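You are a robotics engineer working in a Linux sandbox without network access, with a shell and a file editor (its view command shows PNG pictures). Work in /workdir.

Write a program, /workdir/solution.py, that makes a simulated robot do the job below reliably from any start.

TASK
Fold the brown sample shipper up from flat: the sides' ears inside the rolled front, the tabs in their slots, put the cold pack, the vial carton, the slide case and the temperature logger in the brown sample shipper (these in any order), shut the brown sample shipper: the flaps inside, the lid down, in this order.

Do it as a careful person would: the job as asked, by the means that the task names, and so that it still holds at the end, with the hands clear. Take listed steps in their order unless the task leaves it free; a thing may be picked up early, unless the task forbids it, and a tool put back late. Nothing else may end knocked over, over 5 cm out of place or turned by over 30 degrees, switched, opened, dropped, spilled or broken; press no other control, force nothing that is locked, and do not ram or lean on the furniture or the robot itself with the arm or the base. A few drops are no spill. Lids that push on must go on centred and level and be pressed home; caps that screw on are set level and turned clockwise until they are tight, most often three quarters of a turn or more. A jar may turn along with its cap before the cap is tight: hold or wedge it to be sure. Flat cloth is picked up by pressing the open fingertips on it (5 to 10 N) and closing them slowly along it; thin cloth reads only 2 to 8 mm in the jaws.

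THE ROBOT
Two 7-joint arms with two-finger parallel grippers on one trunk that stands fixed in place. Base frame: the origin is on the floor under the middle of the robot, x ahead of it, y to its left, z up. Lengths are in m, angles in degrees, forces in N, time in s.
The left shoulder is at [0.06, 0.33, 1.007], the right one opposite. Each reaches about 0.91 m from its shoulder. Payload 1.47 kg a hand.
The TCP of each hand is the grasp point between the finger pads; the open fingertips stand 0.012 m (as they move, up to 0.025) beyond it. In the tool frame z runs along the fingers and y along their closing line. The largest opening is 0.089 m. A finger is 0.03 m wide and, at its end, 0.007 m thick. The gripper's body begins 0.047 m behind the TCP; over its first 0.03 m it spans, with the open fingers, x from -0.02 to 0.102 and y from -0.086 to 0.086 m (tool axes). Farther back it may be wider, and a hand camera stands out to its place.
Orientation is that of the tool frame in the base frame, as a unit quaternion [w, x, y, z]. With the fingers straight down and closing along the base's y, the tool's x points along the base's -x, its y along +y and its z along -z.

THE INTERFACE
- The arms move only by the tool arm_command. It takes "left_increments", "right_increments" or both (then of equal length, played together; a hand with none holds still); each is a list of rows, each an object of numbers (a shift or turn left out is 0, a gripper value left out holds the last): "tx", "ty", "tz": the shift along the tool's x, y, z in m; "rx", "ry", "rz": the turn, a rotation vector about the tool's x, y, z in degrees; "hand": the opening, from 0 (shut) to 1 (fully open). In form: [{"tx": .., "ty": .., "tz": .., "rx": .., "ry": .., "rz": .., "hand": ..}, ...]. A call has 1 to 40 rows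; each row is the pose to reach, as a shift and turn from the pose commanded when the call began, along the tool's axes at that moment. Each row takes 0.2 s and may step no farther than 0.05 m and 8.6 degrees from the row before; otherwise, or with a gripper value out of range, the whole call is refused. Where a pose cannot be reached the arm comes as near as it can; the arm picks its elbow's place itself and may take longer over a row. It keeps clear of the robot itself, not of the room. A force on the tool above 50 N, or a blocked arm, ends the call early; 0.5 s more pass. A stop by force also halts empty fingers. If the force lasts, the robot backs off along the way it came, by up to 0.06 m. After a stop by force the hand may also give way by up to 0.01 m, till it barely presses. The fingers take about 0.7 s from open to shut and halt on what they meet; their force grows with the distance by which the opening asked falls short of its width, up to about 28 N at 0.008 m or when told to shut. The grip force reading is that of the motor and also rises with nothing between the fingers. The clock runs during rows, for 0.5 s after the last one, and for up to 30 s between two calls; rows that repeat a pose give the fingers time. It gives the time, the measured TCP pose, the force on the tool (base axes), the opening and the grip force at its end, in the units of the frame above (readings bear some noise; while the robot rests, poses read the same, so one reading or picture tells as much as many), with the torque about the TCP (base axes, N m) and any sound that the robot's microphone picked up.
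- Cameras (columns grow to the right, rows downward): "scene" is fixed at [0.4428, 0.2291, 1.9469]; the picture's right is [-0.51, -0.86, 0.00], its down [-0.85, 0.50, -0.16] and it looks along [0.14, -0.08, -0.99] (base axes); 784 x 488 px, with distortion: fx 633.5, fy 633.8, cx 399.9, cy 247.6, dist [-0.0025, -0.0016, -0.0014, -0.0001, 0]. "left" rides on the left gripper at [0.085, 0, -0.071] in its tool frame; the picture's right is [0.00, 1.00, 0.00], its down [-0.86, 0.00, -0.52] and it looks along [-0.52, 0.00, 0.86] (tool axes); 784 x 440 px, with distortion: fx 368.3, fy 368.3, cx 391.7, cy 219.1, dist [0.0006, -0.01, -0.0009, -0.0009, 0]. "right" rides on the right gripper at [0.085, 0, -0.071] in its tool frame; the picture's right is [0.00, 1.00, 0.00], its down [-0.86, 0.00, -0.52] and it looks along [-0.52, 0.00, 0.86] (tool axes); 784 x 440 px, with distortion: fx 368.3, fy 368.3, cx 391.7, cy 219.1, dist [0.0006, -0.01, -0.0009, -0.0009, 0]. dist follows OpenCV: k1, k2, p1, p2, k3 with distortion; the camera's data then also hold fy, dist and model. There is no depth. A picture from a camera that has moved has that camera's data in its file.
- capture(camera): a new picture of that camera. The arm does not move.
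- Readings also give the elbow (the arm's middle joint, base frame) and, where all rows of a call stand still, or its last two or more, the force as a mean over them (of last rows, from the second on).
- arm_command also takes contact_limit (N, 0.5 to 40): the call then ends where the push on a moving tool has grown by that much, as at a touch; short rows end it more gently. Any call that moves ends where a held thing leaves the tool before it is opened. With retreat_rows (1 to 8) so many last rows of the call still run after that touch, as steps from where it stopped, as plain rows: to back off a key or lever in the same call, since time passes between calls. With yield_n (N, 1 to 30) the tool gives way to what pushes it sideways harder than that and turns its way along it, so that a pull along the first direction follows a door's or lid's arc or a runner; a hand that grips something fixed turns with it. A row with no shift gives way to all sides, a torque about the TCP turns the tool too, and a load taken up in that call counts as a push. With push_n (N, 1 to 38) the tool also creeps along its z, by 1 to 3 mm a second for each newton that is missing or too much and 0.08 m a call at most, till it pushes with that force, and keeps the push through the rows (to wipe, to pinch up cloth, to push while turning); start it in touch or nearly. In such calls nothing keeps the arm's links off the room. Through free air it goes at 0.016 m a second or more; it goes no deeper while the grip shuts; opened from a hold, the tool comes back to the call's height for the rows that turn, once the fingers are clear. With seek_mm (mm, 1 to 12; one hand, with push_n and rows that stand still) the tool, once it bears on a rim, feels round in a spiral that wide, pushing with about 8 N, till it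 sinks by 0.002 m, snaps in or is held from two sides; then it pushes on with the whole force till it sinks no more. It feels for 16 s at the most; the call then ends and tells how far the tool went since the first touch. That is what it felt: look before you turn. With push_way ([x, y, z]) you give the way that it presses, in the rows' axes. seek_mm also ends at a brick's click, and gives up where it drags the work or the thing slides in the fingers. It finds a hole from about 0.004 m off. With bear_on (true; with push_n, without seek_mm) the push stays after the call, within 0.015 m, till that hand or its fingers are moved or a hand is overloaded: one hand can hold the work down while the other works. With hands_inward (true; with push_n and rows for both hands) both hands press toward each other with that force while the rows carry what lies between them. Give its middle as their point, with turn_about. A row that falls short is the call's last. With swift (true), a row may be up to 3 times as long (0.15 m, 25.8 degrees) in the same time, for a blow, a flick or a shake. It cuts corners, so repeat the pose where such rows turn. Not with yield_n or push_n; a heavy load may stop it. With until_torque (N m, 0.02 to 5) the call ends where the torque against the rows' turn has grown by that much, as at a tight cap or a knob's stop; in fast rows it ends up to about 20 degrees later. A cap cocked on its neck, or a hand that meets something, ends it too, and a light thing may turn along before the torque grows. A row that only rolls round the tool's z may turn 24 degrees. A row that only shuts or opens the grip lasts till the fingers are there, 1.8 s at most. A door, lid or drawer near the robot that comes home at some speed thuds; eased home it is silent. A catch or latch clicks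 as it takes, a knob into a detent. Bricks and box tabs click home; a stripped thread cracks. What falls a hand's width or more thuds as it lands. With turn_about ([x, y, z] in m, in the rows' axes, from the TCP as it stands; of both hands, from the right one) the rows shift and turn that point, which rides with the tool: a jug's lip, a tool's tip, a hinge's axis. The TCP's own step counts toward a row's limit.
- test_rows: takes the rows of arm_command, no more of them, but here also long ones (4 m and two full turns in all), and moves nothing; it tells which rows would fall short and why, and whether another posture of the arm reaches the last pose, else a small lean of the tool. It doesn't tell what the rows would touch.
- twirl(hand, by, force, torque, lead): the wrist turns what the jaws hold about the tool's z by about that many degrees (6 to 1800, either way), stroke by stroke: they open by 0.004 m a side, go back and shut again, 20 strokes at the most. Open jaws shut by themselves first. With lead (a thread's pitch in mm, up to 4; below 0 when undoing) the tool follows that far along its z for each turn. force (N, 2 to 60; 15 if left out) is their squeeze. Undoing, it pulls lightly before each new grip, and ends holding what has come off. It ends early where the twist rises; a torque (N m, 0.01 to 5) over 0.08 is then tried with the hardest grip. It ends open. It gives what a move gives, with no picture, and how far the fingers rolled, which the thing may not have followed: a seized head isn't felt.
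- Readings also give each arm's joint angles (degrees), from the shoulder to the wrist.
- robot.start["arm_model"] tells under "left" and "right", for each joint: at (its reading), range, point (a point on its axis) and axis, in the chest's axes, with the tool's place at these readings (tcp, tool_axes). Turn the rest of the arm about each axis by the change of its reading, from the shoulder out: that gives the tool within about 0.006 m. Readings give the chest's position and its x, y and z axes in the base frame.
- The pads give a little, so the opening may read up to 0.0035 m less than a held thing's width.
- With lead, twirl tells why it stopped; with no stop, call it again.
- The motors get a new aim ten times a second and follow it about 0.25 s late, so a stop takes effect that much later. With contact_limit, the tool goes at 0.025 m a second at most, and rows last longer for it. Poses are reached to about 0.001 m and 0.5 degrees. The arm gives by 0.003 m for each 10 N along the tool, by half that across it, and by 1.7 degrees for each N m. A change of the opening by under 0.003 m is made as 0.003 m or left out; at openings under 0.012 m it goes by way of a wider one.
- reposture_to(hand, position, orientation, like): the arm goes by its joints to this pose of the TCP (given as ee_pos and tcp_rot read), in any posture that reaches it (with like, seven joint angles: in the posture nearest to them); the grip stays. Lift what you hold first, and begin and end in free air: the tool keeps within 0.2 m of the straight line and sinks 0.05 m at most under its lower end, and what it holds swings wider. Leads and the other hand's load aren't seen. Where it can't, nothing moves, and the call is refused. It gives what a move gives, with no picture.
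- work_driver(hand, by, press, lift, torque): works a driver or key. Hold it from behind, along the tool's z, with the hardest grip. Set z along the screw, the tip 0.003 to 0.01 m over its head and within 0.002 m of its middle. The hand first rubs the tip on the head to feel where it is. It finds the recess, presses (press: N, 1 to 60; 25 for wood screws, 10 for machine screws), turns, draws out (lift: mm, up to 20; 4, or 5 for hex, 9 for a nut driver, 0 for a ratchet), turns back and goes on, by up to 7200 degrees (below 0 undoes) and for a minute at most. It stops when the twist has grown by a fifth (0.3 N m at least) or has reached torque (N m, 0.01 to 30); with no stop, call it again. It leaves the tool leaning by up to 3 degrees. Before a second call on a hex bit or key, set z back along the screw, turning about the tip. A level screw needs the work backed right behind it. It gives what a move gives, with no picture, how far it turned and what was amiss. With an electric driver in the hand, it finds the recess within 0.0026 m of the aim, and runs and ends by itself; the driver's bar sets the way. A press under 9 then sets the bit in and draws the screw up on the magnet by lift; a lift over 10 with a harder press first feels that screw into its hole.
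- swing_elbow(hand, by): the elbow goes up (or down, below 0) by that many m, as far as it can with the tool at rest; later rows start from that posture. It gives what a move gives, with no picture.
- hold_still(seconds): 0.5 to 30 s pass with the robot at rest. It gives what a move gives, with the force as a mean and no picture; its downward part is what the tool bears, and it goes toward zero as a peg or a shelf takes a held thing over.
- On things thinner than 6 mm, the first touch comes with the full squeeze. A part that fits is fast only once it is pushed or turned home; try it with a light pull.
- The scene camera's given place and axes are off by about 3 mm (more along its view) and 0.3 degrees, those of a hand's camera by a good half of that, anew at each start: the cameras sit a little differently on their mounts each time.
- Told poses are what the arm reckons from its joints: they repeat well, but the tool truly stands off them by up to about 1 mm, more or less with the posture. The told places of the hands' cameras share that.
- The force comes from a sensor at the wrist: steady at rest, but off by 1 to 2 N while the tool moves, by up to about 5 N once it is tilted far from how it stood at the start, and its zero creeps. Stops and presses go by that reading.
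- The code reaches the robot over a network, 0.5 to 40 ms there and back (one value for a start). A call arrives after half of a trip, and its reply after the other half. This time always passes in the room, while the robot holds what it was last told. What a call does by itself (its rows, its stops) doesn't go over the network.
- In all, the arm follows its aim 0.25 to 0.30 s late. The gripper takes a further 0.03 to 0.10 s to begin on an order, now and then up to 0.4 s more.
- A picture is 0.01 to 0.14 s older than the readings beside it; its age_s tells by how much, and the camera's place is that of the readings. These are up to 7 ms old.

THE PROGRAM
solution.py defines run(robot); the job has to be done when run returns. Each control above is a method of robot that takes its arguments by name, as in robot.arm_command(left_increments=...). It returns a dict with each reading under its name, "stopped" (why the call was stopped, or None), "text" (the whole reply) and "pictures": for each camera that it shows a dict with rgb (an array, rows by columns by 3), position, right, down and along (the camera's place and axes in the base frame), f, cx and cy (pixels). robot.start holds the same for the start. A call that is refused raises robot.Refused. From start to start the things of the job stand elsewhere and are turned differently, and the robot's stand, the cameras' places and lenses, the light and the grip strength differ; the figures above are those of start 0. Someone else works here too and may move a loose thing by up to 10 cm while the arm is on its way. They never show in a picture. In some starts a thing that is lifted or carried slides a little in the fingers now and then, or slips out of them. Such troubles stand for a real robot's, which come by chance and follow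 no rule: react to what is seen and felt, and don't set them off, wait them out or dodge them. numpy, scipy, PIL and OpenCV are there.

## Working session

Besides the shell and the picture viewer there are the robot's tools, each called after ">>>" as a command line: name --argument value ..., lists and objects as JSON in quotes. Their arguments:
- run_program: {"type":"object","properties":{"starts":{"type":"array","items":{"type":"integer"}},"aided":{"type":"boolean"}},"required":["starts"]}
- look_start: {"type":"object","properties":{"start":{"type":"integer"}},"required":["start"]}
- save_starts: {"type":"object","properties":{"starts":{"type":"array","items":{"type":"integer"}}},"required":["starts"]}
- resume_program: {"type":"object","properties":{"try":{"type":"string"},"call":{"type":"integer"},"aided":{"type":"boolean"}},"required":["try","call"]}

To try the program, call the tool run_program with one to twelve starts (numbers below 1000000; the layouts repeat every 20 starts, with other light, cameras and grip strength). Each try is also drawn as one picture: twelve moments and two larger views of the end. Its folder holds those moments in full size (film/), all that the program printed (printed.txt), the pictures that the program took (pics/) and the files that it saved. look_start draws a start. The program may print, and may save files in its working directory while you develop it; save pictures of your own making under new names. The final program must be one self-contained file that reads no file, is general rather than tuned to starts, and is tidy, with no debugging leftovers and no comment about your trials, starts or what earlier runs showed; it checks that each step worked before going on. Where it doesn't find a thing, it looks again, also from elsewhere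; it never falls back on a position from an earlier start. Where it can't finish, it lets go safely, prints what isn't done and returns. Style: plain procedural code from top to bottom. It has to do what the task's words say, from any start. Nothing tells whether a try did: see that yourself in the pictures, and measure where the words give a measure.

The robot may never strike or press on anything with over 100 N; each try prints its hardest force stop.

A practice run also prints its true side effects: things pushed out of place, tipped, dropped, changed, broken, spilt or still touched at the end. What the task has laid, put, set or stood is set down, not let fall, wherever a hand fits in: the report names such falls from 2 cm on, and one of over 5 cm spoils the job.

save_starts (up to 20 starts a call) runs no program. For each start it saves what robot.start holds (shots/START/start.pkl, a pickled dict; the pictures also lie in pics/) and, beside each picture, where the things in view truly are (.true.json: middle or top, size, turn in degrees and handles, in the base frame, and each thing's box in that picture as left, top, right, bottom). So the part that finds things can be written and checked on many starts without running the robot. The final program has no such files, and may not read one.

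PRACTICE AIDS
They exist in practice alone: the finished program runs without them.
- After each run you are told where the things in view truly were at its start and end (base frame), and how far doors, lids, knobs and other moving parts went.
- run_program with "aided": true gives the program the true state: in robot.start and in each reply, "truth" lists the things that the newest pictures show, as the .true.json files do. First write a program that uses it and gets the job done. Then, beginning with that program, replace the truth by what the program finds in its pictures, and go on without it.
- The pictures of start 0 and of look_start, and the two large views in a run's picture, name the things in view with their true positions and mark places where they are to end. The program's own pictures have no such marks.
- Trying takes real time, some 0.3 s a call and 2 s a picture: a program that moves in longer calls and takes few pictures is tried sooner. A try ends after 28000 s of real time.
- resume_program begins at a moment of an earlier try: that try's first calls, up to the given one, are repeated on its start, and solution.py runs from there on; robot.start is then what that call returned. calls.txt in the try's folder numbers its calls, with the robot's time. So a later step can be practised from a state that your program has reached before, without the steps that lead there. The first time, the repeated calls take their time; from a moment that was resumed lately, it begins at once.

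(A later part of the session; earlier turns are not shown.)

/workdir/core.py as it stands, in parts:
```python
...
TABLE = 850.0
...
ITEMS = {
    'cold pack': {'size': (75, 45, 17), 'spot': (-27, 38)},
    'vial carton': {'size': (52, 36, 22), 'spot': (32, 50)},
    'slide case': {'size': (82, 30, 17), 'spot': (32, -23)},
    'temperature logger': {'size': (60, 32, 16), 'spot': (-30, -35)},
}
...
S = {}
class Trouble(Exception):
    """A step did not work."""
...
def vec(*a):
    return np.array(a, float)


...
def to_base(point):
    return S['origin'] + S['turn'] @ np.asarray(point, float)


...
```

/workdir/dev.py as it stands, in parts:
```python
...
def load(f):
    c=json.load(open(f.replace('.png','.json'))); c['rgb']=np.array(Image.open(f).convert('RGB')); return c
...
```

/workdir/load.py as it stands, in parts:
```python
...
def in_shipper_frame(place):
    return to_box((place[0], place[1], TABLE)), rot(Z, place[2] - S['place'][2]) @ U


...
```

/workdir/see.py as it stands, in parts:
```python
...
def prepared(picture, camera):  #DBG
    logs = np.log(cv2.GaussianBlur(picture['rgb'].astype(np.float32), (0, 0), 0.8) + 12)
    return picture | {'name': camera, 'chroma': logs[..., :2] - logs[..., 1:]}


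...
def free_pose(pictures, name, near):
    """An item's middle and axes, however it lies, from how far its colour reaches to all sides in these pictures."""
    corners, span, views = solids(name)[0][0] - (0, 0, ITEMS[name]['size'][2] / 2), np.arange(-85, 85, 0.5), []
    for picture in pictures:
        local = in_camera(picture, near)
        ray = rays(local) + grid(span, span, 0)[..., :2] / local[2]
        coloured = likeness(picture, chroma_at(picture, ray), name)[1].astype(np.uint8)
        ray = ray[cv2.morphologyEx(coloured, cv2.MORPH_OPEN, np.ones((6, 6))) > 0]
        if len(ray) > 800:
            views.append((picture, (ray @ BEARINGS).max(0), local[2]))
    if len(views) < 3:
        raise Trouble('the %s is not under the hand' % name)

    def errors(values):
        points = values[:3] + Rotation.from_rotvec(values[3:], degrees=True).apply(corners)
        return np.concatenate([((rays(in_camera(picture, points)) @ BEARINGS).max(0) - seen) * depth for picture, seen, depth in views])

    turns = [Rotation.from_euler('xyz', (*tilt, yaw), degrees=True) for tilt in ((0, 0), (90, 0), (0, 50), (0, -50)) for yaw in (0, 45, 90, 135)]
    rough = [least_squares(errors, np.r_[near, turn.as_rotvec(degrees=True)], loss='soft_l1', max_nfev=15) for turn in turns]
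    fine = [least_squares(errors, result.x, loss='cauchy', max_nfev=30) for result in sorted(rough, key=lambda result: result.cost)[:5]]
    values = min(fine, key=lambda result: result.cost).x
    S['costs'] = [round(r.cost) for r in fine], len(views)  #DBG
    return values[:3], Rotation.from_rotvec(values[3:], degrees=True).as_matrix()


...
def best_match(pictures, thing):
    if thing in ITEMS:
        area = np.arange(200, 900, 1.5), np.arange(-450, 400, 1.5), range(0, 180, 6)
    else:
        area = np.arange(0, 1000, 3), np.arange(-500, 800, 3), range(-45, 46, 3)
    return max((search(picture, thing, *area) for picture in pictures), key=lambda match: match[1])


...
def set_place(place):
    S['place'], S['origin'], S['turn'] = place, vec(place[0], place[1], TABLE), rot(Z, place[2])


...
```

```bash
cd /workdir && cut -c1-260 runs/054_start75/log.txt | grep -v '^search' | head -150
```

```text
   look [471.9 187.3 -14.6] err [-1.1  0.3  0.4] n 249 [338, 393, 0] stray [208, 0, 0] call 241
===== 5 put the items in 375.8 call 241
temperature logger right (array([ 183.5, -226.3,    0. ]), array([-0.5,  0.9,  0. ]), 0) (array([-30., -35.,   3.]), array([0., 1., 0.]), np.float64(0.0)) 32 21
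   item temperature logger [ 184.4 -225. ] err (array([ 0.8,  0.2, -0.1]), 0.858, 0) 0.82 [0.3 0.9] call 244
392.8 grip 32.5 L(-0 -1 -0) R(-0 -1 0) LS=90? RS=90 LBe=92? FW=89 WT=92 IW=87
EMULATED DROP temperature logger -44
   fell to [-31.9 -43.8  11. ] tilt 0
TROUBLE emulated [('left_ee_pos', [0.2999, 0.47, 1.1291]), ('left_joint angles', [24.7, -47.3, -30.3, 121.0, -22.1, 101.3, -131.2]), ('right_ee_pos', [0.4311, 0.159, 0.9336]), ('right_joint angles', [61.9, 30.5, -12.1, 81.5, 6.2, 68.9, -26.7])]
398.1 end L(0 -1 -0) R(-0 -1 0) LS=90 RS=90 LBe=92 RBe=90 FW=89 WT=92 IW=87 BW=0 LW=0?
   unwound right [40.2, -43.6, -22.8, 122.5, -15.9, 98.5, -144.4] None
   look [471.8 187.2 -14.5] err [-1.2  0.2  0.5] n 247 [338, 394, 0] stray [0, 0, 0] call 259
temperature logger right (array([-32.2, -45.1,   0. ]), array([-0.1,  1. ,  0. ]), 0) (array([-30., -35.,   3.]), array([0., 1., 0.]), np.float64(0.0)) 32 -1
   item temperature logger [-31.3 -43.1] err (array([0.7, 0.3, 0.2]), 0.861, 0) 0.8 [0.6 0.8] call 262
426.9 grip 32.0 L(-0 -1 -0) R(-1 -1 1) LFe=90
428.3 over 32.0 L(-0 -1 -0) R(-0 -1 1) 
431.6 down 32.0 [-27.9 -34.1   8.1] L(-0 -1 -0) R(-0 -1 1) 
   item temperature logger [-27.7 -34.7] err (array([ 0.4, -0.4,  0.5]), 0.861, 0) 0.93 [0.6 1.1] call 270
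   look [472.2 187.1 -14.5] err [-0.8  0.1  0.5] n 250 [338, 394, 0] stray [0, 0, 0] call 277
vial carton left (array([  37.1, -265.5,    0. ]), array([-0.2, -1. , -0. ]), 0) (array([32., 50.,  3.]), array([-0., -1., -0.]), np.float64(0.0)) 36 20
   item vial carton [  36.9 -265.7] err (array([-1.5, -0.4,  0.6]), 0.861, 0) 0.87 [-0.2  0.6] call 280
457.6 grip 26.5 L(-0 -1 -0) R(-1 -1 1) 
TROUBLE the vial carton is not in the fingers [('left_ee_pos', [0.4416, -0.079, 0.8789]), ('left_joint angles', [49.2, 22.0, -2.5, 103.1, 0.9, 54.9, -72.2]), ('right_ee_pos', [0.298, -0.4689, 1.1282]), ('right_joint angles', [24.2, -47.7, -29.9, 121.5, -22.0, 
457.6 end L(-0 -1 -0) R(-1 -1 1) LS=90? RS=90 LFe=90? LBe=92? RBe=90? FW=89 WT=92 IW=87 BW=0? LW=0?
   look [471.8 187.3 -14.6] err [-1.2  0.3  0.4] n 248 [338, 394, 0] stray [0, 0, 0] call 291
slide case right (array([ 116.1, -250.7,    0. ]), array([-0.4,  0.9,  0. ]), 0) (array([ 32., -23.,   3.]), array([0., 1., 0.]), np.float64(0.0)) 30 51
   item slide case [ 117.3 -249.5] err (array([0.7, 0.3, 0.3]), 0.858, 0) 0.8 [0.5 0.5] call 294
481.3 grip 29.9 L(-0 -1 -0) R(-1 -1 0) 
484.3 over 29.9 L(-0 -1 -0) R(-0 -1 0) 
487.4 down 29.9 [ 31.6 -22.6   6.8] L(-0 -1 -0) R(-0 -1 1) 
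   item slide case [ 31.6 -22.3] err (array([-0.2, -0.2,  0.1]), 0.861, 0) 0.9 [0.7 0.4] call 302
   look [471.8 187.3 -14.6] err [-1.2  0.3  0.4] n 246 [338, 394, 0] stray [0, 0, 0] call 309
cold pack left (array([ -42.8, -273.5,    0. ]), array([ 0., -1., -0.]), 0) (array([-27.,  38.,   3.]), array([-0., -1., -0.]), np.float64(0.0)) 45 33
   item cold pack [ -42.7 -270. ] err (array([-1.4, -0.3,  0. ]), 0.858, 0) 0.66 [-1.3 -0.8] call 312
510.8 grip 44.699999999999996 L(-0 -1 0) R(-1 -1 0) 
EMULATED DROP cold pack -59
   fell to [-27.6 -56.   44. ] tilt 26
TROUBLE emulated [('left_ee_pos', [0.4326, 0.1446, 0.9341]), ('left_joint angles', [27.6, -7.9, -1.1, 131.2, -0.2, 56.7, -78.0]), ('right_ee_pos', [0.2989, -0.4693, 1.1309]), ('right_joint angles', [27.5, -48.6, -31.0, 120.6, -23.3, 102.6, -129.3])]
515.5 end L(-0 -1 0) R(-1 -1 0) LS=90 RS=90 LFe=90? LBe=92 RBe=90 FW=89 WT=92 IW=87 BW=0 LW=0?
   look [472.3 187.3 -14.5] err [-0.7  0.3  0.5] n 206 [324, 365, 0] stray [0, 0, 0] call 326
cold pack left (array([-34.9, -66.1,   0. ]), array([-0.1, -1. , -0. ]), 0) (array([-27.,  38.,   3.]), array([-0., -1., -0.]), np.float64(0.0)) 45 -10
   item cold pack [-26.8 -37.7] err (array([ 6. , 17.5,  2. ]), 0.894, 26) 0.63 NO LABEL call 329
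   survey cold pack [-30.3 -53.8  39. ] up [0.0, 0.52, 0.86] tilt 31 true tilt 26 err [-1.5  2.8 -5. ] ([96, 96, 96, 96, 96], 5) call 339
cold pack right (array([-30.3, -48.6,  29. ]), array([-1. ,  0.1,  0. ]), 0) (array([   0., -150.,    0.]), array([0., 1., 0.]), np.float64(2.4901907679851325)) 75 -5
   item cold pack [-10.2 -59.4] err (array([16.5, -7.7,  8. ]), 0.894, 26) 0.77 NO LABEL call 344
   survey cold pack [-23.2 -55.8  40.2] up [0.31, 0.35, 0.89] tilt 28 true tilt 26 err [ 4.8 -0.9 -3.8] ([101, 101, 102, 102, 98], 5) call 354
561.9 met [-20.6 -52.2  42.6] L(-0 -1 0) R(-0 -1 2) RFe=90
TROUBLE the fingers met something on the way to the cold pack [('left_ee_pos', [0.3003, 0.4697, 1.1299]), ('left_joint angles', [18.3, -44.6, -27.4, 121.2, -19.2, 99.7, -135.3]), ('right_ee_pos', [0.4394, 0.1424, 0.9122]), ('right_joint angles', [53.9, 29.4, -
564.1 end L(-0 -1 0) R(-1 -1 3) LS=90 RS=90 LFe=90 RFe=90 LBe=92 RBe=90 FW=89 WT=92 IW=87 BW=0 LW=0? | (2 3) -0.5 
   look [473.5 190.  -14.6] err [-1.5  0.   0.4] n 236 [324, 393, 0] stray [0, 0, 0] call 366
cold pack right (array([-31.6, -54.9,  30.2]), array([-1. ,  0.1,  0. ]), 0) (array([   0., -150.,    0.]), array([0., 1., 0.]), np.float64(-15.0)) 75 -9
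   item cold pack [-10.7 -49.1] err (array([16.8, -3.8, 11. ]), 0.892, 23) 0.84 NO LABEL call 369
   survey cold pack [-25.7 -46.1  38.3] up [0.1, 0.49, 0.86] tilt 30 true tilt 23 err [ 3.   2.9 -3.7] ([103, 103, 103, 104, 104], 5) call 379
cold pack right (array([-24.7, -41.1,  28.3]), array([0.2, 1. , 0. ]), 0) (array([   0., -150.,    0.]), array([0., 1., 0.]), np.float64(30.289478523383078)) 45 -2
   item cold pack [-30.7 -56.7] err (array([-4.5, -6.1, -1. ]), 0.892, 23) 0.67 NO LABEL call 381
   survey cold pack [-28.5 -54.3  34.7] up [0.01, 0.34, 0.94] tilt 20 true tilt 23 err [-1.8 -4.4 -7.3] ([86, 86, 86, 86, 93], 5) call 391
607.0 grip 44.699999999999996 L(0 -1 -0) R(-1 -0 1) 
609.2 over 44.699999999999996 L(-1 -1 0) R(-1 -0 -0) 
614.1 down 44.699999999999996 [   1.3 -147.7    8. ] L(-1 -1 -0) R(-1 -0 1) 
   unwound right [40.3, -43.7, -23.1, 122.4, -15.7, 98.6, -144.3] None
   look [473.5 189.9 -14.6] err [-1.5 -0.1  0.4] n 241 [338, 394, 0] stray [0, 0, 0] call 406
cold pack left (array([  -0.9, -147.6,    0. ]), array([-0., -1., -0.]), 0) (array([-27.,  38.,   3.]), array([-0., -1., -0.]), np.float64(0.0)) 45 32
   item cold pack [   0.3 -151.1] err (array([-1.2, -0.5,  0. ]), 0.858, 0) 0.66 [-1.2 -0.5] call 409
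637.5 grip 45.199999999999996 L(-0 -1 0) R(-1 -0 1) 
EMULATED DROP cold pack -123
   fell to [ -29.4 -127.4    8. ] tilt 0
TROUBLE emulated [('left_ee_pos', [0.4184, 0.0859, 0.9331]), ('left_joint angles', [31.9, -4.4, 2.3, 127.6, 0.2, 57.0, -70.5]), ('right_ee_pos', [0.3001, -0.4701, 1.1302]), ('right_joint angles', [24.8, -47.6, -30.1, 121.1, -22.4, 101.2, -131.2])]
641.2 end L(-0 -1 0) R(-1 -0 0) LS=90 RS=90 LFe=90? RFe=90? LBe=92 RBe=90 FW=89 WT=92 IW=88 BW=0 LW=0? | (2 4) -0.4 
   look [474.8 192.8 -14.6] err [-1.2 -0.2  0.4] n 242 [338, 391, 0] stray [0, 0, 0] call 423
cold pack left (array([ -33.3, -128.1,    0. ]), array([ 0., -1., -0.]), 0) (array([-27.,  38.,   3.]), array([-0., -1., -0.]), np.float64(0.0)) 45 14
   item cold pack [ -31.5 -132. ] err (array([-1.9, -1.1,  0.4]), 0.858, 0) 0.64 [-1.2 -0.6] call 426
662.8 grip 45.199999999999996 L(-1 -1 1) R(-1 -1 0) 
EMULATED DROP cold pack -99
   fell to [ -25.2 -176.8    8. ] tilt 180
TROUBLE emulated [('left_ee_pos', [0.4257, 0.1126, 0.9339]), ('left_joint angles', [29.3, -6.1, 1.4, 129.4, 0.2, 56.8, -74.1]), ('right_ee_pos', [0.3008, -0.4695, 1.1307]), ('right_joint angles', [24.9, -47.2, -30.2, 120.8, -22.2, 101.4, -131.1])]
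666.7 end L(-0 -2 0) R(-0 -0 0) LS=90 RS=90 LFe=90? RFe=90? LBe=92 RBe=90 FW=89 WT=92 IW=88 BW=0 LW=0?
   look [474.6 192.9 -14.6] err [-1.4 -0.1  0.4] n 251 [338, 393, 0] stray [0, 0, 0] call 440
cold pack left (array([ -28. , -173.4,    0. ]), array([ 0.2, -1. , -0. ]), 0) (array([-27.,  38.,   3.]), array([-0., -1., -0.]), np.float64(0.0)) 45 54
   item cold pack [ -26.1 -180.7] err (array([-2.2, -3.4,  0. ]), 0.858, 180) 0.63 NO LABEL call 443
   survey cold pack [ -27.1 -172.8    4.4] up [-0.05, 0.2, 0.98] tilt 12 true tilt 180 err [-1.2  4.5 -3.6] ([100, 100, 100, 100, 127], 5) call 453
694.9 grip 44.699999999999996 L(-0 -1 1) R(-1 -0 0) 
EMULATED DROP cold pack -89
   fell to [ -24.4 -166.4    8. ] tilt 0
TROUBLE emulated [('left_ee_pos', [0.4282, 0.122, 0.9338]), ('left_joint angles', [21.4, -6.5, 7.9, 129.8, 0.9, 57.0, -75.7]), ('right_ee_pos', [0.3, -0.4709, 1.1306]), ('right_joint angles', [24.7, -47.5, -30.2, 120.9, -22.3, 101.3, -131.2])]
699.1 end L(-0 -2 0) R(-1 -1 0) LS=90 RS=90 LFe=90? RFe=90? LBe=92 RBe=90 FW=89 WT=92 IW=88 BW=0 LW=0?
   look [474.6 192.6 -14.6] err [-1.4 -0.4  0.4] n 246 [338, 394, 0] stray [0, 0, 0] call 467
cold pack left (array([ -26.7, -163. ,    0. ]), array([-0., -1., -0.]), 0) (array([-27.,  38.,   3.]), array([-0., -1., -0.]), np.float64(0.0)) 45 48
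   item cold pack [ -25.1 -167. ] err (array([-0.7, -0.7,  0.7]), 0.858, 0) 0.65 [-1.2 -0.5] call 470
720.1 grip 45.199999999999996 L(-0 -1 1) R(-1 -0 0) 
EMULATED DROP cold pack -109
   fell to [ -29.5 -107.5   37. ] tilt 60
TROUBLE emulated [('left_ee_pos', [0.423, 0.1021, 0.933]), ('left_joint angles', [23.7, -5.5, 8.3, 128.8, 0.9, 56.8, -73.1]), ('right_ee_pos', [0.3004, -0.4697, 1.1308]), ('right_joint angles', [24.8, -47.2, -30.0, 120.8, -22.2, 101.4, -131.1])]
724.0 end L(-0 -1 0) R(-1 -0 1) LS=90 RS=90 LFe=90? RFe=90? LBe=92 RBe=90 FW=89 WT=92 IW=88 BW=0 LW=0?
   unwound left [39.9, -43.6, -22.7, 122.5, -15.7, 98.5, -144.3] None
   look [474.4 192.9 -14.6] err [-1.6 -0.1  0.4] n 206 [338, 394, 0] stray [0, 0, 0] call 485
cold pack left (array([ -11.5, -105.8,    0. ]), array([ 1.,  0., -0.]), 0) (array([-27.,  38.,   3.]), array([-0., -1., -0.]), np.float64(0.0)) 45 1
   item cold pack [-67.6 -92.5] err (array([-33.4,  24.5,  63. ]), 0.887, 60) 0.52 NO LABEL call 488
   survey cold pack [ -32.  -108.7   32.7] up [-0.05, -0.92, 0.4] tilt 67 true tilt 60 err [-3.  -0.2 -4.3] ([70, 70, 70, 70, 70], 4) call 498
cold pack right (array([ -32.5, -117.9,   22.7]), array([-0.1, -1. , -0. ]), -15) (array([   0., -150.,    0.]), array([0., 1., 0.]), np.float64(45.0)) 45 -10
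   item cold pack [-24.3 -85. ] err (array([10.5, 20.8, -9. ]), 0.887, 60) 0.63 NO LABEL call 503
   survey cold pack [ -28.4 -104.7   33.5] up [0.03, -0.95, 0.31] tilt 72 true tilt 60 err [ 1.5  2.8 -3.5] ([97, 97, 97, 97, 97], 5) call 513
776.8 grip 45.199999999999996 L(0 -1 0) R(-1 -0 1) 
782.8 over 45.199999999999996 L(0 -1 -0) R(-1 -0 -0) 
787.3 down 45.199999999999996 [  -0.3 -147.    12.2] L(0 -1 0) R(-1 -0 -0) 
   unwound right [40.2, -43.7, -23.2, 122.4, -15.6, 98.4, -144.4] None
   look [474.5 192.9 -14.6] err [-1.5 -0.1  0.4] n 218 [338, 390, 0] stray [0, 0, 0] call 528
cold pack left (array([  -3.1, -150.4,    0. ]), array([-0., -1., -0.]), 0) (array([-27.,  38.,   3.]), array([-0., -1., -0.]), np.float64(0.0)) 45 36
   item cold pack [  -1.5 -154.1] err (array([-0.9, -0.8,  0.7]), 0.858, 0) 0.65 [-1.2 -0.4] call 531
814.6 grip 45.199999999999996 L(0 -1 0) R(-1 -0 1) 
EMULATED DROP cold pack -103
   fell to [ -28.2 -107.5   37. ] tilt 61
TROUBLE emulated [('left_ee_pos', [0.4243, 0.1079, 0.9346]), ('left_joint angles', [32.4, -6.0, -1.0, 129.2, 0.0, 56.8, -73.3]), ('right_ee_pos', [0.2991, -0.4701, 1.1314]), ('right_joint angles', [24.6, -47.4, -30.0, 120.7, -22.1, 101.7, -131.4])]
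818.6 end L(0 -2 -0) R(-1 -0 0) LS=90 RS=90 LFe=90? RFe=90? LBe=92 RBe=90 FW=89 WT=92 IW=88 BW=0 LW=0?
   look [474.1 193.3 -14.7] err [-1.9  0.3  0.3] n 203 [337, 394, 0] stray [0, 0, 0] call 545
cold pack left (array([  -7.3, -137.7,    0. ]), array([ 1. ,  0.1, -0. ]), 0) (array([-27.,  38.,   3.]), array([-0., -1., -0.]), np.float64(0.0)) 45 -3
   item cold pack [ -45.5 -104.3] err (array([-16.3,   7.9,  45. ]), 0.887, 61) 0.56 NO LABEL call 548
   survey cold pack [ -31.1 -107.7   32.9] up [-0.07, -0.92, 0.38] tilt 68 true tilt 61 err [-3.3  0.9 -4.1] ([70, 70, 70, 70, 70], 4) call 558
cold pack right (array([ -31.8, -117. ,   22.9]), array([-0.1, -1. , -0. ]), -15) (array([   0., -150.,    0.]), array([0., 1., 0.]), np.float64(45.0)) 45 -10
   item cold pack [-23.3 -84. ] err (array([10.2, 21.9, -9. ]), 0.887, 61) 0.62 NO LABEL call 563
   survey cold pack [ -27.4 -104.5   33.8] up [-0.04, -0.96, 0.28] tilt 74 true tilt 61 err [ 1.1  3.1 -3.2] ([96, 96, 96, 96, 96], 5) call 573
871.9 grip 45.5 L(0 -2 -0) R(-1 -0 1) 
878.3 over 45.5 L(-0 -2 0) R(-1 0 -0) 
883.1 down 45.5 [   0.7 -148.1   11.5] L(-0 -2 -0) R(-1 -0 1) 
   unwound right [39.9, -43.7, -22.7, 122.7, -15.7, 98.4, -144.2] None
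   look [474.4 193.  -14.7] err [-1.6  0.   0.3] n 238 [338, 394, 0] stray [0, 0, 0] call 588
cold pack left (array([  -2.8, -153.9,    0. ]), array([-0., -1., -0.]), 0) (array([-27.,  38.,   3.]), array([-0., -1., -0.]), np.float64(0.0)) 45 40
   item cold pack [  -1.2 -157.9] err (array([-0.7, -0.4,  0.5]), 0.858, 0) 0.65 [-1.2 -0.5] call 591
911.3 grip 44.699999999999996 L(-0 -1 1) R(-1 -0 0) 
EMULATED DROP cold pack 35
   fell to [-26.5  36.4  11. ] tilt 0
TROUBLE emulated [('left_ee_pos', [0.4592, 0.2414, 0.9341]), ('left_joint angles', [21.8, -9.3, -9.0, 132.5, -1.6, 56.9, -91.0]), ('right_ee_pos', [0.3005, -0.4707, 1.13]), ('right_joint angles', [24.6, -47.0, -30.4, 120.7, -21.9, 101.4, -131.9])]
915.9 end L(0 -1 -0) R(-1 -0 0) LS=90 RS=90 LFe=90? RFe=90? LBe=92 RBe=90 FW=89 WT=92 IW=88 BW=0 LID=0 LW=0
   look [474.4 193.  -14.6] err [-1.6 -0.   0.4] n 247 [338, 394, 0] stray [0, 0, 0] call 605
cold pack left (array([-29.4,  34.5,   0. ]), array([ 0., -1., -0.]), 0) (array([-27.,  38.,   3.]), array([-0., -1., -0.]), np.float64(0.0)) 45 -4
   item cold pack [-27.9  34.8] err (array([-1.7, -1.3,  0.1]), 0.861, 0) 0.74 [-1.1 -0.4] call 608
936.6 grip 44.699999999999996 L(0 -1 0) R(-1 -0 0) 
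938.0 over 44.699999999999996 L(0 -1 -1) R(-1 -0 0) 
941.3 down 44.699999999999996 [-26.8  38.5   5. ] L(-0 -2 -0) R(-1 -0 0) 
   item cold pack [-26.9  38. ] err (array([-2. , -1.5,  0.8]), 0.861, 0) 0.74 [-1.  -0.5] call 616
   look [474.4 193.1 -14.6] err [-1.6  0.1  0.4] n 249 [338, 394, 0] stray [0, 0, 0] call 623
vial carton left (array([  34.4, -342.3,    0. ]), array([-0.3, -1. , -0. ]), 0) (array([32., 50.,  3.]), array([-0., -1., -0.]), np.float64(0.0)) 36 218
   item vial carton [  33.9 -343.1] err (array([-1.6, -0.5,  0.8]), 0.861, 0) 0.85 [-0.1  0.6] call 626
962.4 grip 35.9 L(0 -2 -0) R(-1 -1 0) 
EMULATED DROP vial carton -103
   fell to [  32.6 -110.4   26. ] tilt 90
TROUBLE emulated [('left_ee_pos', [0.4806, 0.0928, 0.9355]), ('left_joint angles', [25.3, 4.0, 4.3, 117.7, -0.5, 57.9, -74.6]), ('right_ee_pos', [0.2995, -0.4699, 1.1295]), ('right_joint angles', [24.5, -47.2, -30.2, 121.0, -22.1, 101.4, -131.6])]
967.2 end L(-0 -1 -0) R(-1 -0 0) LS=90 RS=90 LFe=90? RFe=90? LBe=92 RBe=90 FW=89 WT=92 IW=88 BW=0? LID=0? LW=0?
   look [474.6 193.2 -14.6] err [-1.4  0.2  0.4] n 209 [328, 363, 0] stray [512, 0, 0] call 640
vial carton right (array([ 397.9, -527.8,    0. ]), array([-0.1,  1. ,  0. ]), 10) (array([32., 50.,  3.]), array([0., 1., 0.]), np.float64(10.0)) 36 504
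   item vial carton [ 389.5 -525.3] err (array([ 240.8, -491.5,   -4. ]), 0.876, 90) 0.6 NO LABEL call 643
   survey vial carton [ 368.2 -513.8  101.4] up [0.47, 0.39, 0.79] tilt 38 true tilt 90 err [ 223.1 -474.9   75.4] ([267, 267, 267, 267, 277], 5) call 653
```

View /workdir/runs/054_start75/film.png

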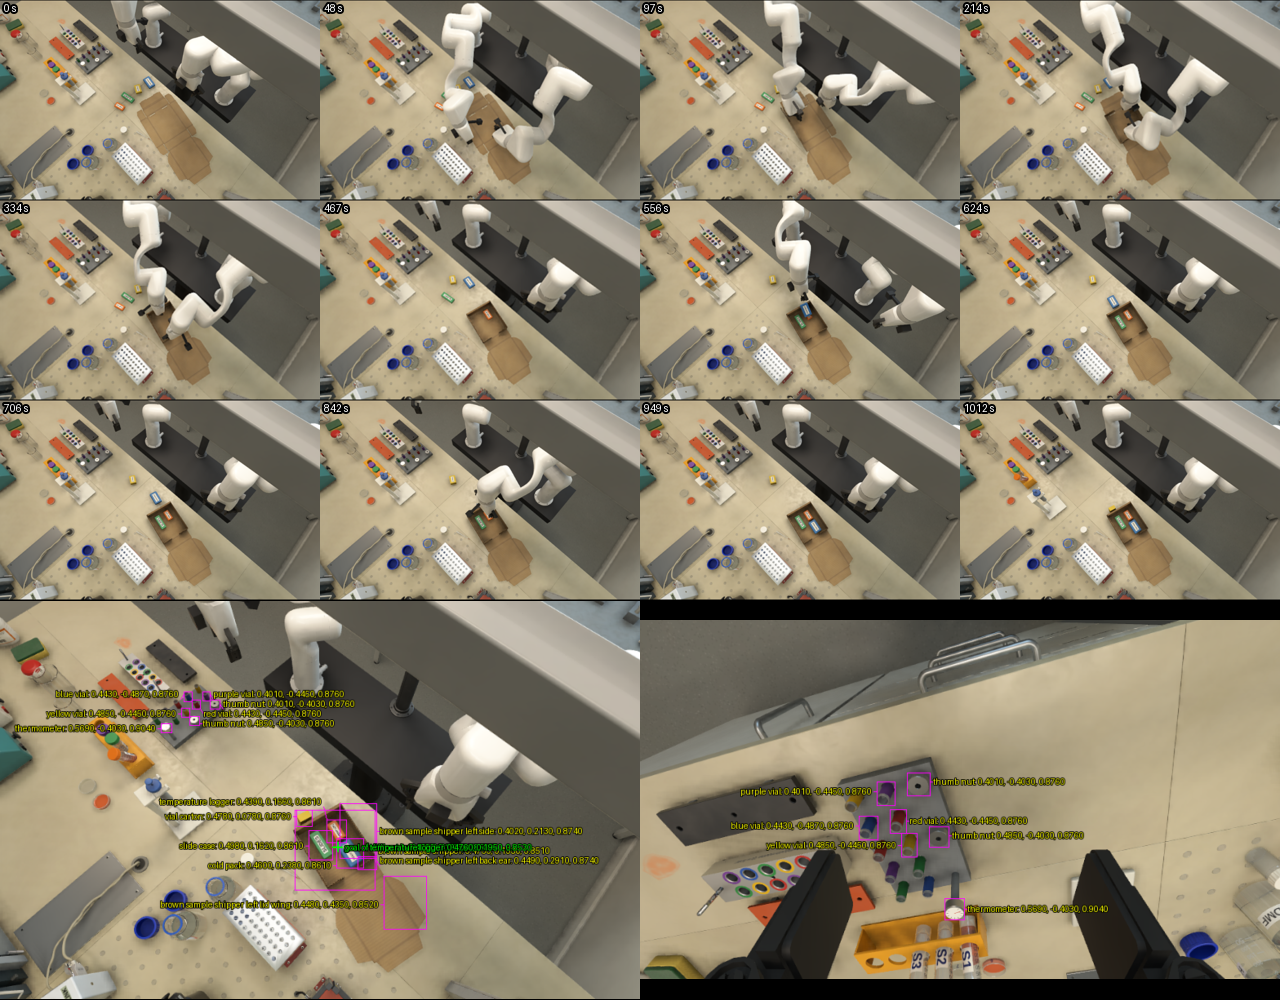

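```bash
cd /workdir && cut -c1-200 runs/054_start75/log.txt | grep  '^search' | awk '{print}' | tail -32; cut -c1-260 runs/054_start75/log.txt | tail -12; ls runs/054_start75/pics | tail -30
```

```text
search cold pack [360.5 -67.5  78. ] 0.84
search vial carton [440.  -79.5  60. ] 0.97
search slide case [518.  -85.5  96. ] 0.96
search cold pack [360.5 -67.5  78. ] 0.84
search vial carton [ 419. -147.   54.] 0.97
search slide case [518.  -85.5  96. ] 0.96
search cold pack [360.5 -67.5  78. ] 0.84
search vial carton [ 419. -147.   54.] 0.96
search cold pack [420.5 133.5  66. ] 0.92
search vial carton [ 419. -147.   54.] 0.96
search cold pack [425. 144.  66.] 0.93
search vial carton [ 419. -147.   54.] 0.96
search cold pack [432.5  48.   72. ] 0.9
search vial carton [ 419. -147.   54.] 0.95
search cold pack [408.5  79.5  78. ] 0.65
search vial carton [ 419. -147.   54.] 0.96
search cold pack [402.5  33.   84. ] 0.94
search vial carton [ 419. -147.   54.] 0.96
search cold pack [405.5  42.   72. ] 0.93
search vial carton [ 419. -147.   54.] 0.95
search cold pack [441.5  93.  168. ] 0.45
search vial carton [ 419. -147.   54.] 0.96
search cold pack [431.  48.  72.] 0.88
search vial carton [ 419. -147.   54.] 0.95
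search cold pack [435.5  67.5 168. ] 0.44
search vial carton [ 419. -147.   54.] 0.95
search cold pack [429.5  45.   72. ] 0.91
search vial carton [ 419. -147.   54.] 0.96
search cold pack [453.5 234.   78. ] 0.84
search vial carton [ 419. -147.   54.] 0.96
search vial carton [ 419. -147.   54.] 0.96
search vial carton [ 716. -417.   78.] 0.64
967.2 end L(-0 -1 -0) R(-1 -0 0) LS=90 RS=90 LFe=90? RFe=90? LBe=92 RBe=90 FW=89 WT=92 IW=88 BW=0? LID=0? LW=0?
   look [474.6 193.2 -14.6] err [-1.4  0.2  0.4] n 209 [328, 363, 0] stray [512, 0, 0] call 640
search vial carton [ 716. -417.   78.] 0.64
vial carton right (array([ 397.9, -527.8,    0. ]), array([-0.1,  1. ,  0. ]), 10) (array([32., 50.,  3.]), array([0., 1., 0.]), np.float64(10.0)) 36 504
   item vial carton [ 389.5 -525.3] err (array([ 240.8, -491.5,   -4. ]), 0.876, 90) 0.6 NO LABEL call 643
   survey vial carton [ 368.2 -513.8  101.4] up [0.47, 0.39, 0.79] tilt 38 true tilt 90 err [ 223.1 -474.9   75.4] ([267, 267, 267, 267, 277], 5) call 653
vial carton right (array([ 372.9, -509.9,   91.4]), array([-0.2,  1. ,  0. ]), 0) (array([   0., -150.,    0.]), array([0., 1., 0.]), np.float64(18.119594424386097)) 36 480
   item vial carton [ 363.9 -521.1] err (array([ 217.1, -480.9,   86. ]), 0.876, 90) 0.58 NO LABEL call 655
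   survey vial carton [ 361.7 -507.7   76.2] up [0.54, 0.45, 0.71] tilt 44 true tilt 90 err [ 218.4 -467.4   50.2] ([254, 254, 254, 254, 261], 5) call 665
1002.3 met [ 367.1 -503.4  117. ] L(-0 -1 -0) R(-1 -0 0) 
TROUBLE the fingers met something on the way to the vial carton [('left_ee_pos', [0.2985, 0.4704, 1.1291]), ('left_joint angles', [14.6, -44.3, -25.8, 122.0, -17.9, 98.6, -137.3]), ('right_ee_pos', [0.7039, -0.3864, 0.9922]), ('right_joint angles', [20.4, 44.5
1004.3 end L(-0 -1 -0) R(-0 0 3) LS=90? RS=90? LFe=90? RFe=90? LBe=92? RBe=90? FW=89? WT=92? IW=88? BW=0? LID=0? LW=0?
681_scene.json
681_scene.png
682_left.json
682_left.png
683_right.json
683_right.png
686_right.json
686_right.png
688_right.json
688_right.png
690_right.json
690_right.png
692_right.json
692_right.png
694_right.json
694_right.png
695_scene.json
695_scene.png
698_right.json
698_right.png
700_right.json
700_right.png
702_right.json
702_right.png
704_right.json
704_right.png
706_right.json
706_right.png
707_scene.json
707_scene.png
```

```bash
cd /workdir && cat dev.py
```

```text
import numpy as np, cv2, json, pickle
from PIL import Image
def load(f):
    c=json.load(open(f.replace('.png','.json'))); c['rgb']=np.array(Image.open(f).convert('RGB')); return c
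def project(c,P):
    d=np.asarray(P,float)-np.array(c['position'])
    z=d@np.array(c['along']); x=d@np.array(c['right'])/z; y=d@np.array(c['down'])/z
    k1,k2,p1,p2,k3=c.get('dist',[0]*5); r2=x*x+y*y; r2=np.minimum(r2,4); g=1+k1*r2+k2*r2*r2+k3*r2**3
    u=x*g+2*p1*x*y+p2*(r2+2*x*x); v=y*g+p1*(r2+2*y*y)+2*p2*x*y
    u=np.where(z>0.01,u,1e3)
    return np.stack([c['f']*u+c['cx'],c.get('fy',c['f'])*v+c['cy']],-1)
def ortho(c,o,yaw,z,ur,vr,res):
    # rows: u (box x) downward; columns: v (box y) to the right
    u=np.arange(ur[0],ur[1],res); v=np.arange(vr[0],vr[1],res)
    U,V=np.meshgrid(u,v,indexing='ij'); a=np.radians(yaw)
    P=np.stack([o[0]+U*np.cos(a)-V*np.sin(a),o[1]+U*np.sin(a)+V*np.cos(a),np.full(U.shape,z)],-1)
    px=project(c,P).astype(np.float32)
    return cv2.remap(c['rgb'],px[...,0],px[...,1],cv2.INTER_CUBIC)
def grid(im,ur,vr,res,stepm=0.02):
    im=im.copy()
    for u in np.arange(np.ceil(ur[0]/stepm)*stepm,ur[1],stepm):
        r=int(round((u-ur[0])/res)); im[r:r+1,::4]=(0,0,255); cv2.putText(im,'%d'%round(u*1000),(2,r-2),0,0.4,(255,255,0))
    for v in np.arange(np.ceil(vr[0]/stepm)*stepm,vr[1],stepm):
        r=int(round((v-vr[0])/res)); im[::4,r:r+1]=(0,0,255); cv2.putText(im,'%d'%round(v*1000),(r+2,12),0,0.4,(255,255,0))
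    return im
def truth(i):
    T={}
    for c in ['scene','left','right']:
        for t in json.load(open(f'shots/{i}/pics/000_{c}.true.json'))['things']: T[t['name']]=t
    return T
def start(i): return pickle.load(open(f'shots/{i}/start.pkl','rb'))
```

```bash
cd /workdir && python3 - <<'E'
import re
s=open('see.py').read()
s=s.replace("""        area = np.arange(200, 900, 1.5), np.arange(-450, 400, 1.5), range(0, 180, 6)
""","""        area = *(middle + np.arange(-340, 340, 1.5) for middle in to_base((0, -150, 0))[:2]), range(0, 180, 6)
""")
s=s.replace("""    values = min(fine, key=lambda result: result.cost).x
    S['costs'] = [round(r.cost) for r in fine], len(views)  #DBG
    return values[:3], Rotation.from_rotvec(values[3:], degrees=True).as_matrix()
""","""    best = min(fine, key=lambda result: result.cost)
    S['costs'] = [round(r.cost) for r in fine], len(views)  #DBG
    if best.cost > 40 * len(views) or best.x[2] > TABLE + 70:
        raise Trouble('what lies under the hand is not the %s' % name)
    return best.x[:3], Rotation.from_rotvec(best.x[3:], degrees=True).as_matrix()
""")
open('see.py','w').write(s)
E
for r in 68 76 79; do grep -n -B3 -A1 "left the" runs/053_start$r/log.txt | cut -c1-220; done
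cat > t6.py <<'E'
import sys, pickle, ast, numpy as np
exec(open('core.py').read()+open('see.py').read()+open('load.py').read())
import dev
def log(*a): print(*a)
st=pickle.loads(ast.literal_eval(open('runs/053_start75/state5.txt').read()))
S.update(st); set_place(vec(474.6,193.2,-14.6))
pics=[]
for f,c in (('681_scene','scene'),('682_left','left'),('683_right','right')):
    p=dev.load('runs/054_start75/pics/%s.png'%f); pics.append(prepared(p,c))
for p in pics:
    for n in ITEMS:
        pl,sc=best_match([p],n); print(p['name'],n,in_shipper_frame(pl)[0].round(),pl[2],round(sc,2))
E
python3 t6.py
```

```text
92-307.2 roll 90 15 80 40.5 1.4 L(0 0 5) R(1 -3 2) FW=88 IW=88
93-308.2 roll 90 30 82 37.5 0.4 L(0 -0 5) R(0 -2 2) LBe=94 RBe=92 IW=102
94-309.1 roll 90 42 86 34.0 0.8 L(0 -0 5) R(0 -1 1) WT=10 IW=115
95:   STOP stopped in row 2 (right hand): the held thing left the tool; the commanded pose is now the
96-311.5 roll 90 52 92 27.2 1.9 L(-1 -0 6) R(0 2 2) LFe=90 LBe=96 RBe=94 IW=129
97-312.9 roll 90 60 98 23.5 1.6 L(-0 -0 5) R(-2 -0 1) LBe=92 RBe=90 FW=90 WT=12 IW=139
98-314.9 g 18.700000000000003 25.6 L(0 0 5) R(-1 -2 8) WT=26 IW=135
99-lean 10 0 0
100:   EXTRA 333.3 {'heard': 'click, click', 'stopped in row 1 (right hand)': 'the held thing left the tool; the commanded pose is now the measured one'}
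101:   STOP stopped in row 1 (right hand): the held thing left the tool; the commanded pose is now the
102-335.4 pressed [-65.2 -83.6  47.2] L(-1 1 23) R(0 1 -0) LS=89 RS=89 WT=81 IW=100 | (1 3) 0.0 1
--
147-slide case right 0 [ 32. -23.   3.] 30 99
148-   item slide case [ 208.9 -237.5] err (array([ 3. , -1.8, -0. ]), 0.858, 0) 0.8 label call 296
149-472.2 grip 30.0 L(-0 0 0) R(0 -0 -0) 
150:   STOP stopped in row 11 (right hand): the held thing left the tool; the commanded pose is now th
151:TROUBLE stopped in row 11 (right hand): the held thing left the tool; the commanded pose is now the measured one [('left_ee_pos', [0.2997, 0.4703, 1.1301]), ('left_joint angles', [24.6, -47.5, -30.3, 121.0, -22.0, 10
152-475.2 end L(-0 -0 0) R(0 -0 -0) LS=90 RS=90 LFe=90? RFe=90? LBe=92 RBe=90 FW=89 WT=92 IW=87 BW=0 LID=0? LW=0? RW=0? FL=0? | (4 52) 4.6 
98-327.1 roll 88 12 78 40.5 0.0 L(0 0 7) R(-0 -1 1) FW=89 WT=3 IW=80
99-328.3 roll 90 15 80 40.5 0.2 L(0 -0 7) R(-0 -0 1) FW=87 IW=92
100-329.3 roll 90 30 82 37.699999999999996 0.6 L(0 -0 7) R(0 -0 2) WT=6 IW=104
101:   STOP stopped in row 2 (right hand): the held thing left the tool; the commanded pose is now the
102-331.6 roll 90 42 86 33.6 1.6 L(1 -0 6) R(-1 -2 2) WT=8 IW=118
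103-332.6 roll 90 52 92 27.2 0.9 L(1 -0 6) R(-0 0 3) IW=130
104:   STOP stopped in row 2 (right hand): the held thing left the tool; the commanded pose is now the
105-335.1 roll 90 60 98 22.8 0.8 L(1 0 6) R(0 2 3) LFe=90 RFe=90 FW=91 WT=10 IW=140
--
149-cold pack right 0 [-27.  38.   3.] 45 99
150-   item cold pack [  88.3 -416.4] err (array([0.6, 1.1, 0.3]), 0.858, 0) 0.68 label call 294
151-479.6 grip 44.8 L(-0 -0 -1) R(-0 -0 0) 
152:   STOP stopped in row 7 (right hand): the held thing left the tool; the commanded pose is now the
153:TROUBLE stopped in row 7 (right hand): the held thing left the tool; the commanded pose is now the measured one [('left_ee_pos', [0.3, 0.47, 1.1296]), ('left_joint angles', [23.7, -46.7, -29.8, 120.9, -21.7, 101.2, -
154-481.5 end L(-0 -0 0) R(-0 -0 -0) LS=90 RS=90 LFe=90? RFe=90? LBe=91? RBe=90? FW=89 WT=92 IW=87 BW=0? LID=0? LW=0 RW=0? FL=0?
--
167-vial carton left 0 [32. 50.  3.] 36 99
168-   item vial carton [ -15.8 -242. ] err (array([-1.6, -1.5, -0.2]), 0.861, 0) 0.85 label call 327
169-529.4 grip 36.4 L(0 -0 -0) R(0 -0 -0) 
170:   STOP stopped in row 8 (left hand): the held thing left the tool; the commanded pose is now the 
171:TROUBLE stopped in row 8 (left hand): the held thing left the tool; the commanded pose is now the measured one [('left_ee_pos', [0.4252, -0.0065, 0.9227]), ('left_joint angles', [40.6, 7.7, 2.1, 115.2, -0.2, 57.2, -9
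172-531.6 end L(-0 -0 -0) R(0 -0 -0) LS=90 RS=90 LFe=90? RFe=90? LBe=91? RBe=90? FW=89 WT=92 IW=87 BW=0? LID=0? LW=0? RW=0? FL=0?
96-315.1 roll 90 15 80 40.0 0.2 L(-0 1 6) R(-1 -1 1) FW=86 IW=93
97-316.1 roll 90 30 82 37.3 0.0 L(0 0 6) R(-0 -1 2) FW=88 WT=6 IW=106
98-317.0 roll 90 42 86 33.5 1.3 L(-0 0 7) R(-0 -0 2) IW=119
99:   STOP stopped in row 2 (right hand): the held thing left the tool; the commanded pose is now the
100-319.6 roll 90 52 92 28.9 1.0 L(0 -0 7) R(-1 2 2) LFe=90 RFe=90 IW=131
--
116-cold pack left 0 [-27.  38.   3.] 45 33
117-   item cold pack [ -54.9 -243.8] err (array([ 1.1, -0.4, -0.4]), 0.858, 0) 0.64 label call 244
118-380.9 grip 44.8 L(-0 0 1) R(-0 0 -0) 
119:   STOP stopped in row 5 (left hand): the held thing left the tool; the commanded pose is now the 
120:TROUBLE stopped in row 5 (left hand): the held thing left the tool; the commanded pose is now the measured one [('left_ee_pos', [0.4407, 0.0483, 0.9288]), ('left_joint angles', [21.7, 3.0, 14.9, 120.0, -0.5, 56.9, -5
121-382.4 end L(-0 -0 0) R(-0 0 -0) LS=90 RS=90 LFe=90? RFe=90? LBe=92 RBe=92 FW=89 WT=93 IW=86 BW=0 LID=0? LW=0? RW=0? FL=0?
--
241-772.4 lower 144 L(-4 1 1) R(4 -1 0) LID=52 | (-5 -3) -0.0 
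242-773.3 lower 148 L(-5 1 1) R(4 -0 -0) LID=57 LW=101 | (-4 -2) -0.0 
243-774.3 lower 153 L(-4 1 1) R(4 0 -0) LID=62 | (-5 -2) -0.0 
244:   STOP stopped in row 4 (left hand): the held thing left the tool; the commanded pose is now the 
245-776.3 off L(0 -0 1) R(-0 0 -0) LW=87 RW=87 | (-4 -3) -1.0 
scene cold pack [-27.  37.   0.] 78.0 0.69
scene vial carton [  29. -103.    0.] 78.0 0.47
scene slide case [ 30. -24.   0.] 78.0 0.73
scene temperature logger [-30. -39.   0.] 78.0 0.95
left cold pack [-30.  38.   0.] 72.0 0.82
left vial carton [  49. -121.    0.] 132.0 0.55
left slide case [ 30. -24.   0.] 78.0 0.93
left temperature logger [-29. -36.   0.] 78.0 0.98
right cold pack [-243. -565.    0.] 0.0 0.0
right vial carton [-243. -565.    0.] 0.0 0.0
right slide case [-243. -565.    0.] 0.0 0.0
right temperature logger [-243. -565.    0.] 0.0 0.0
```

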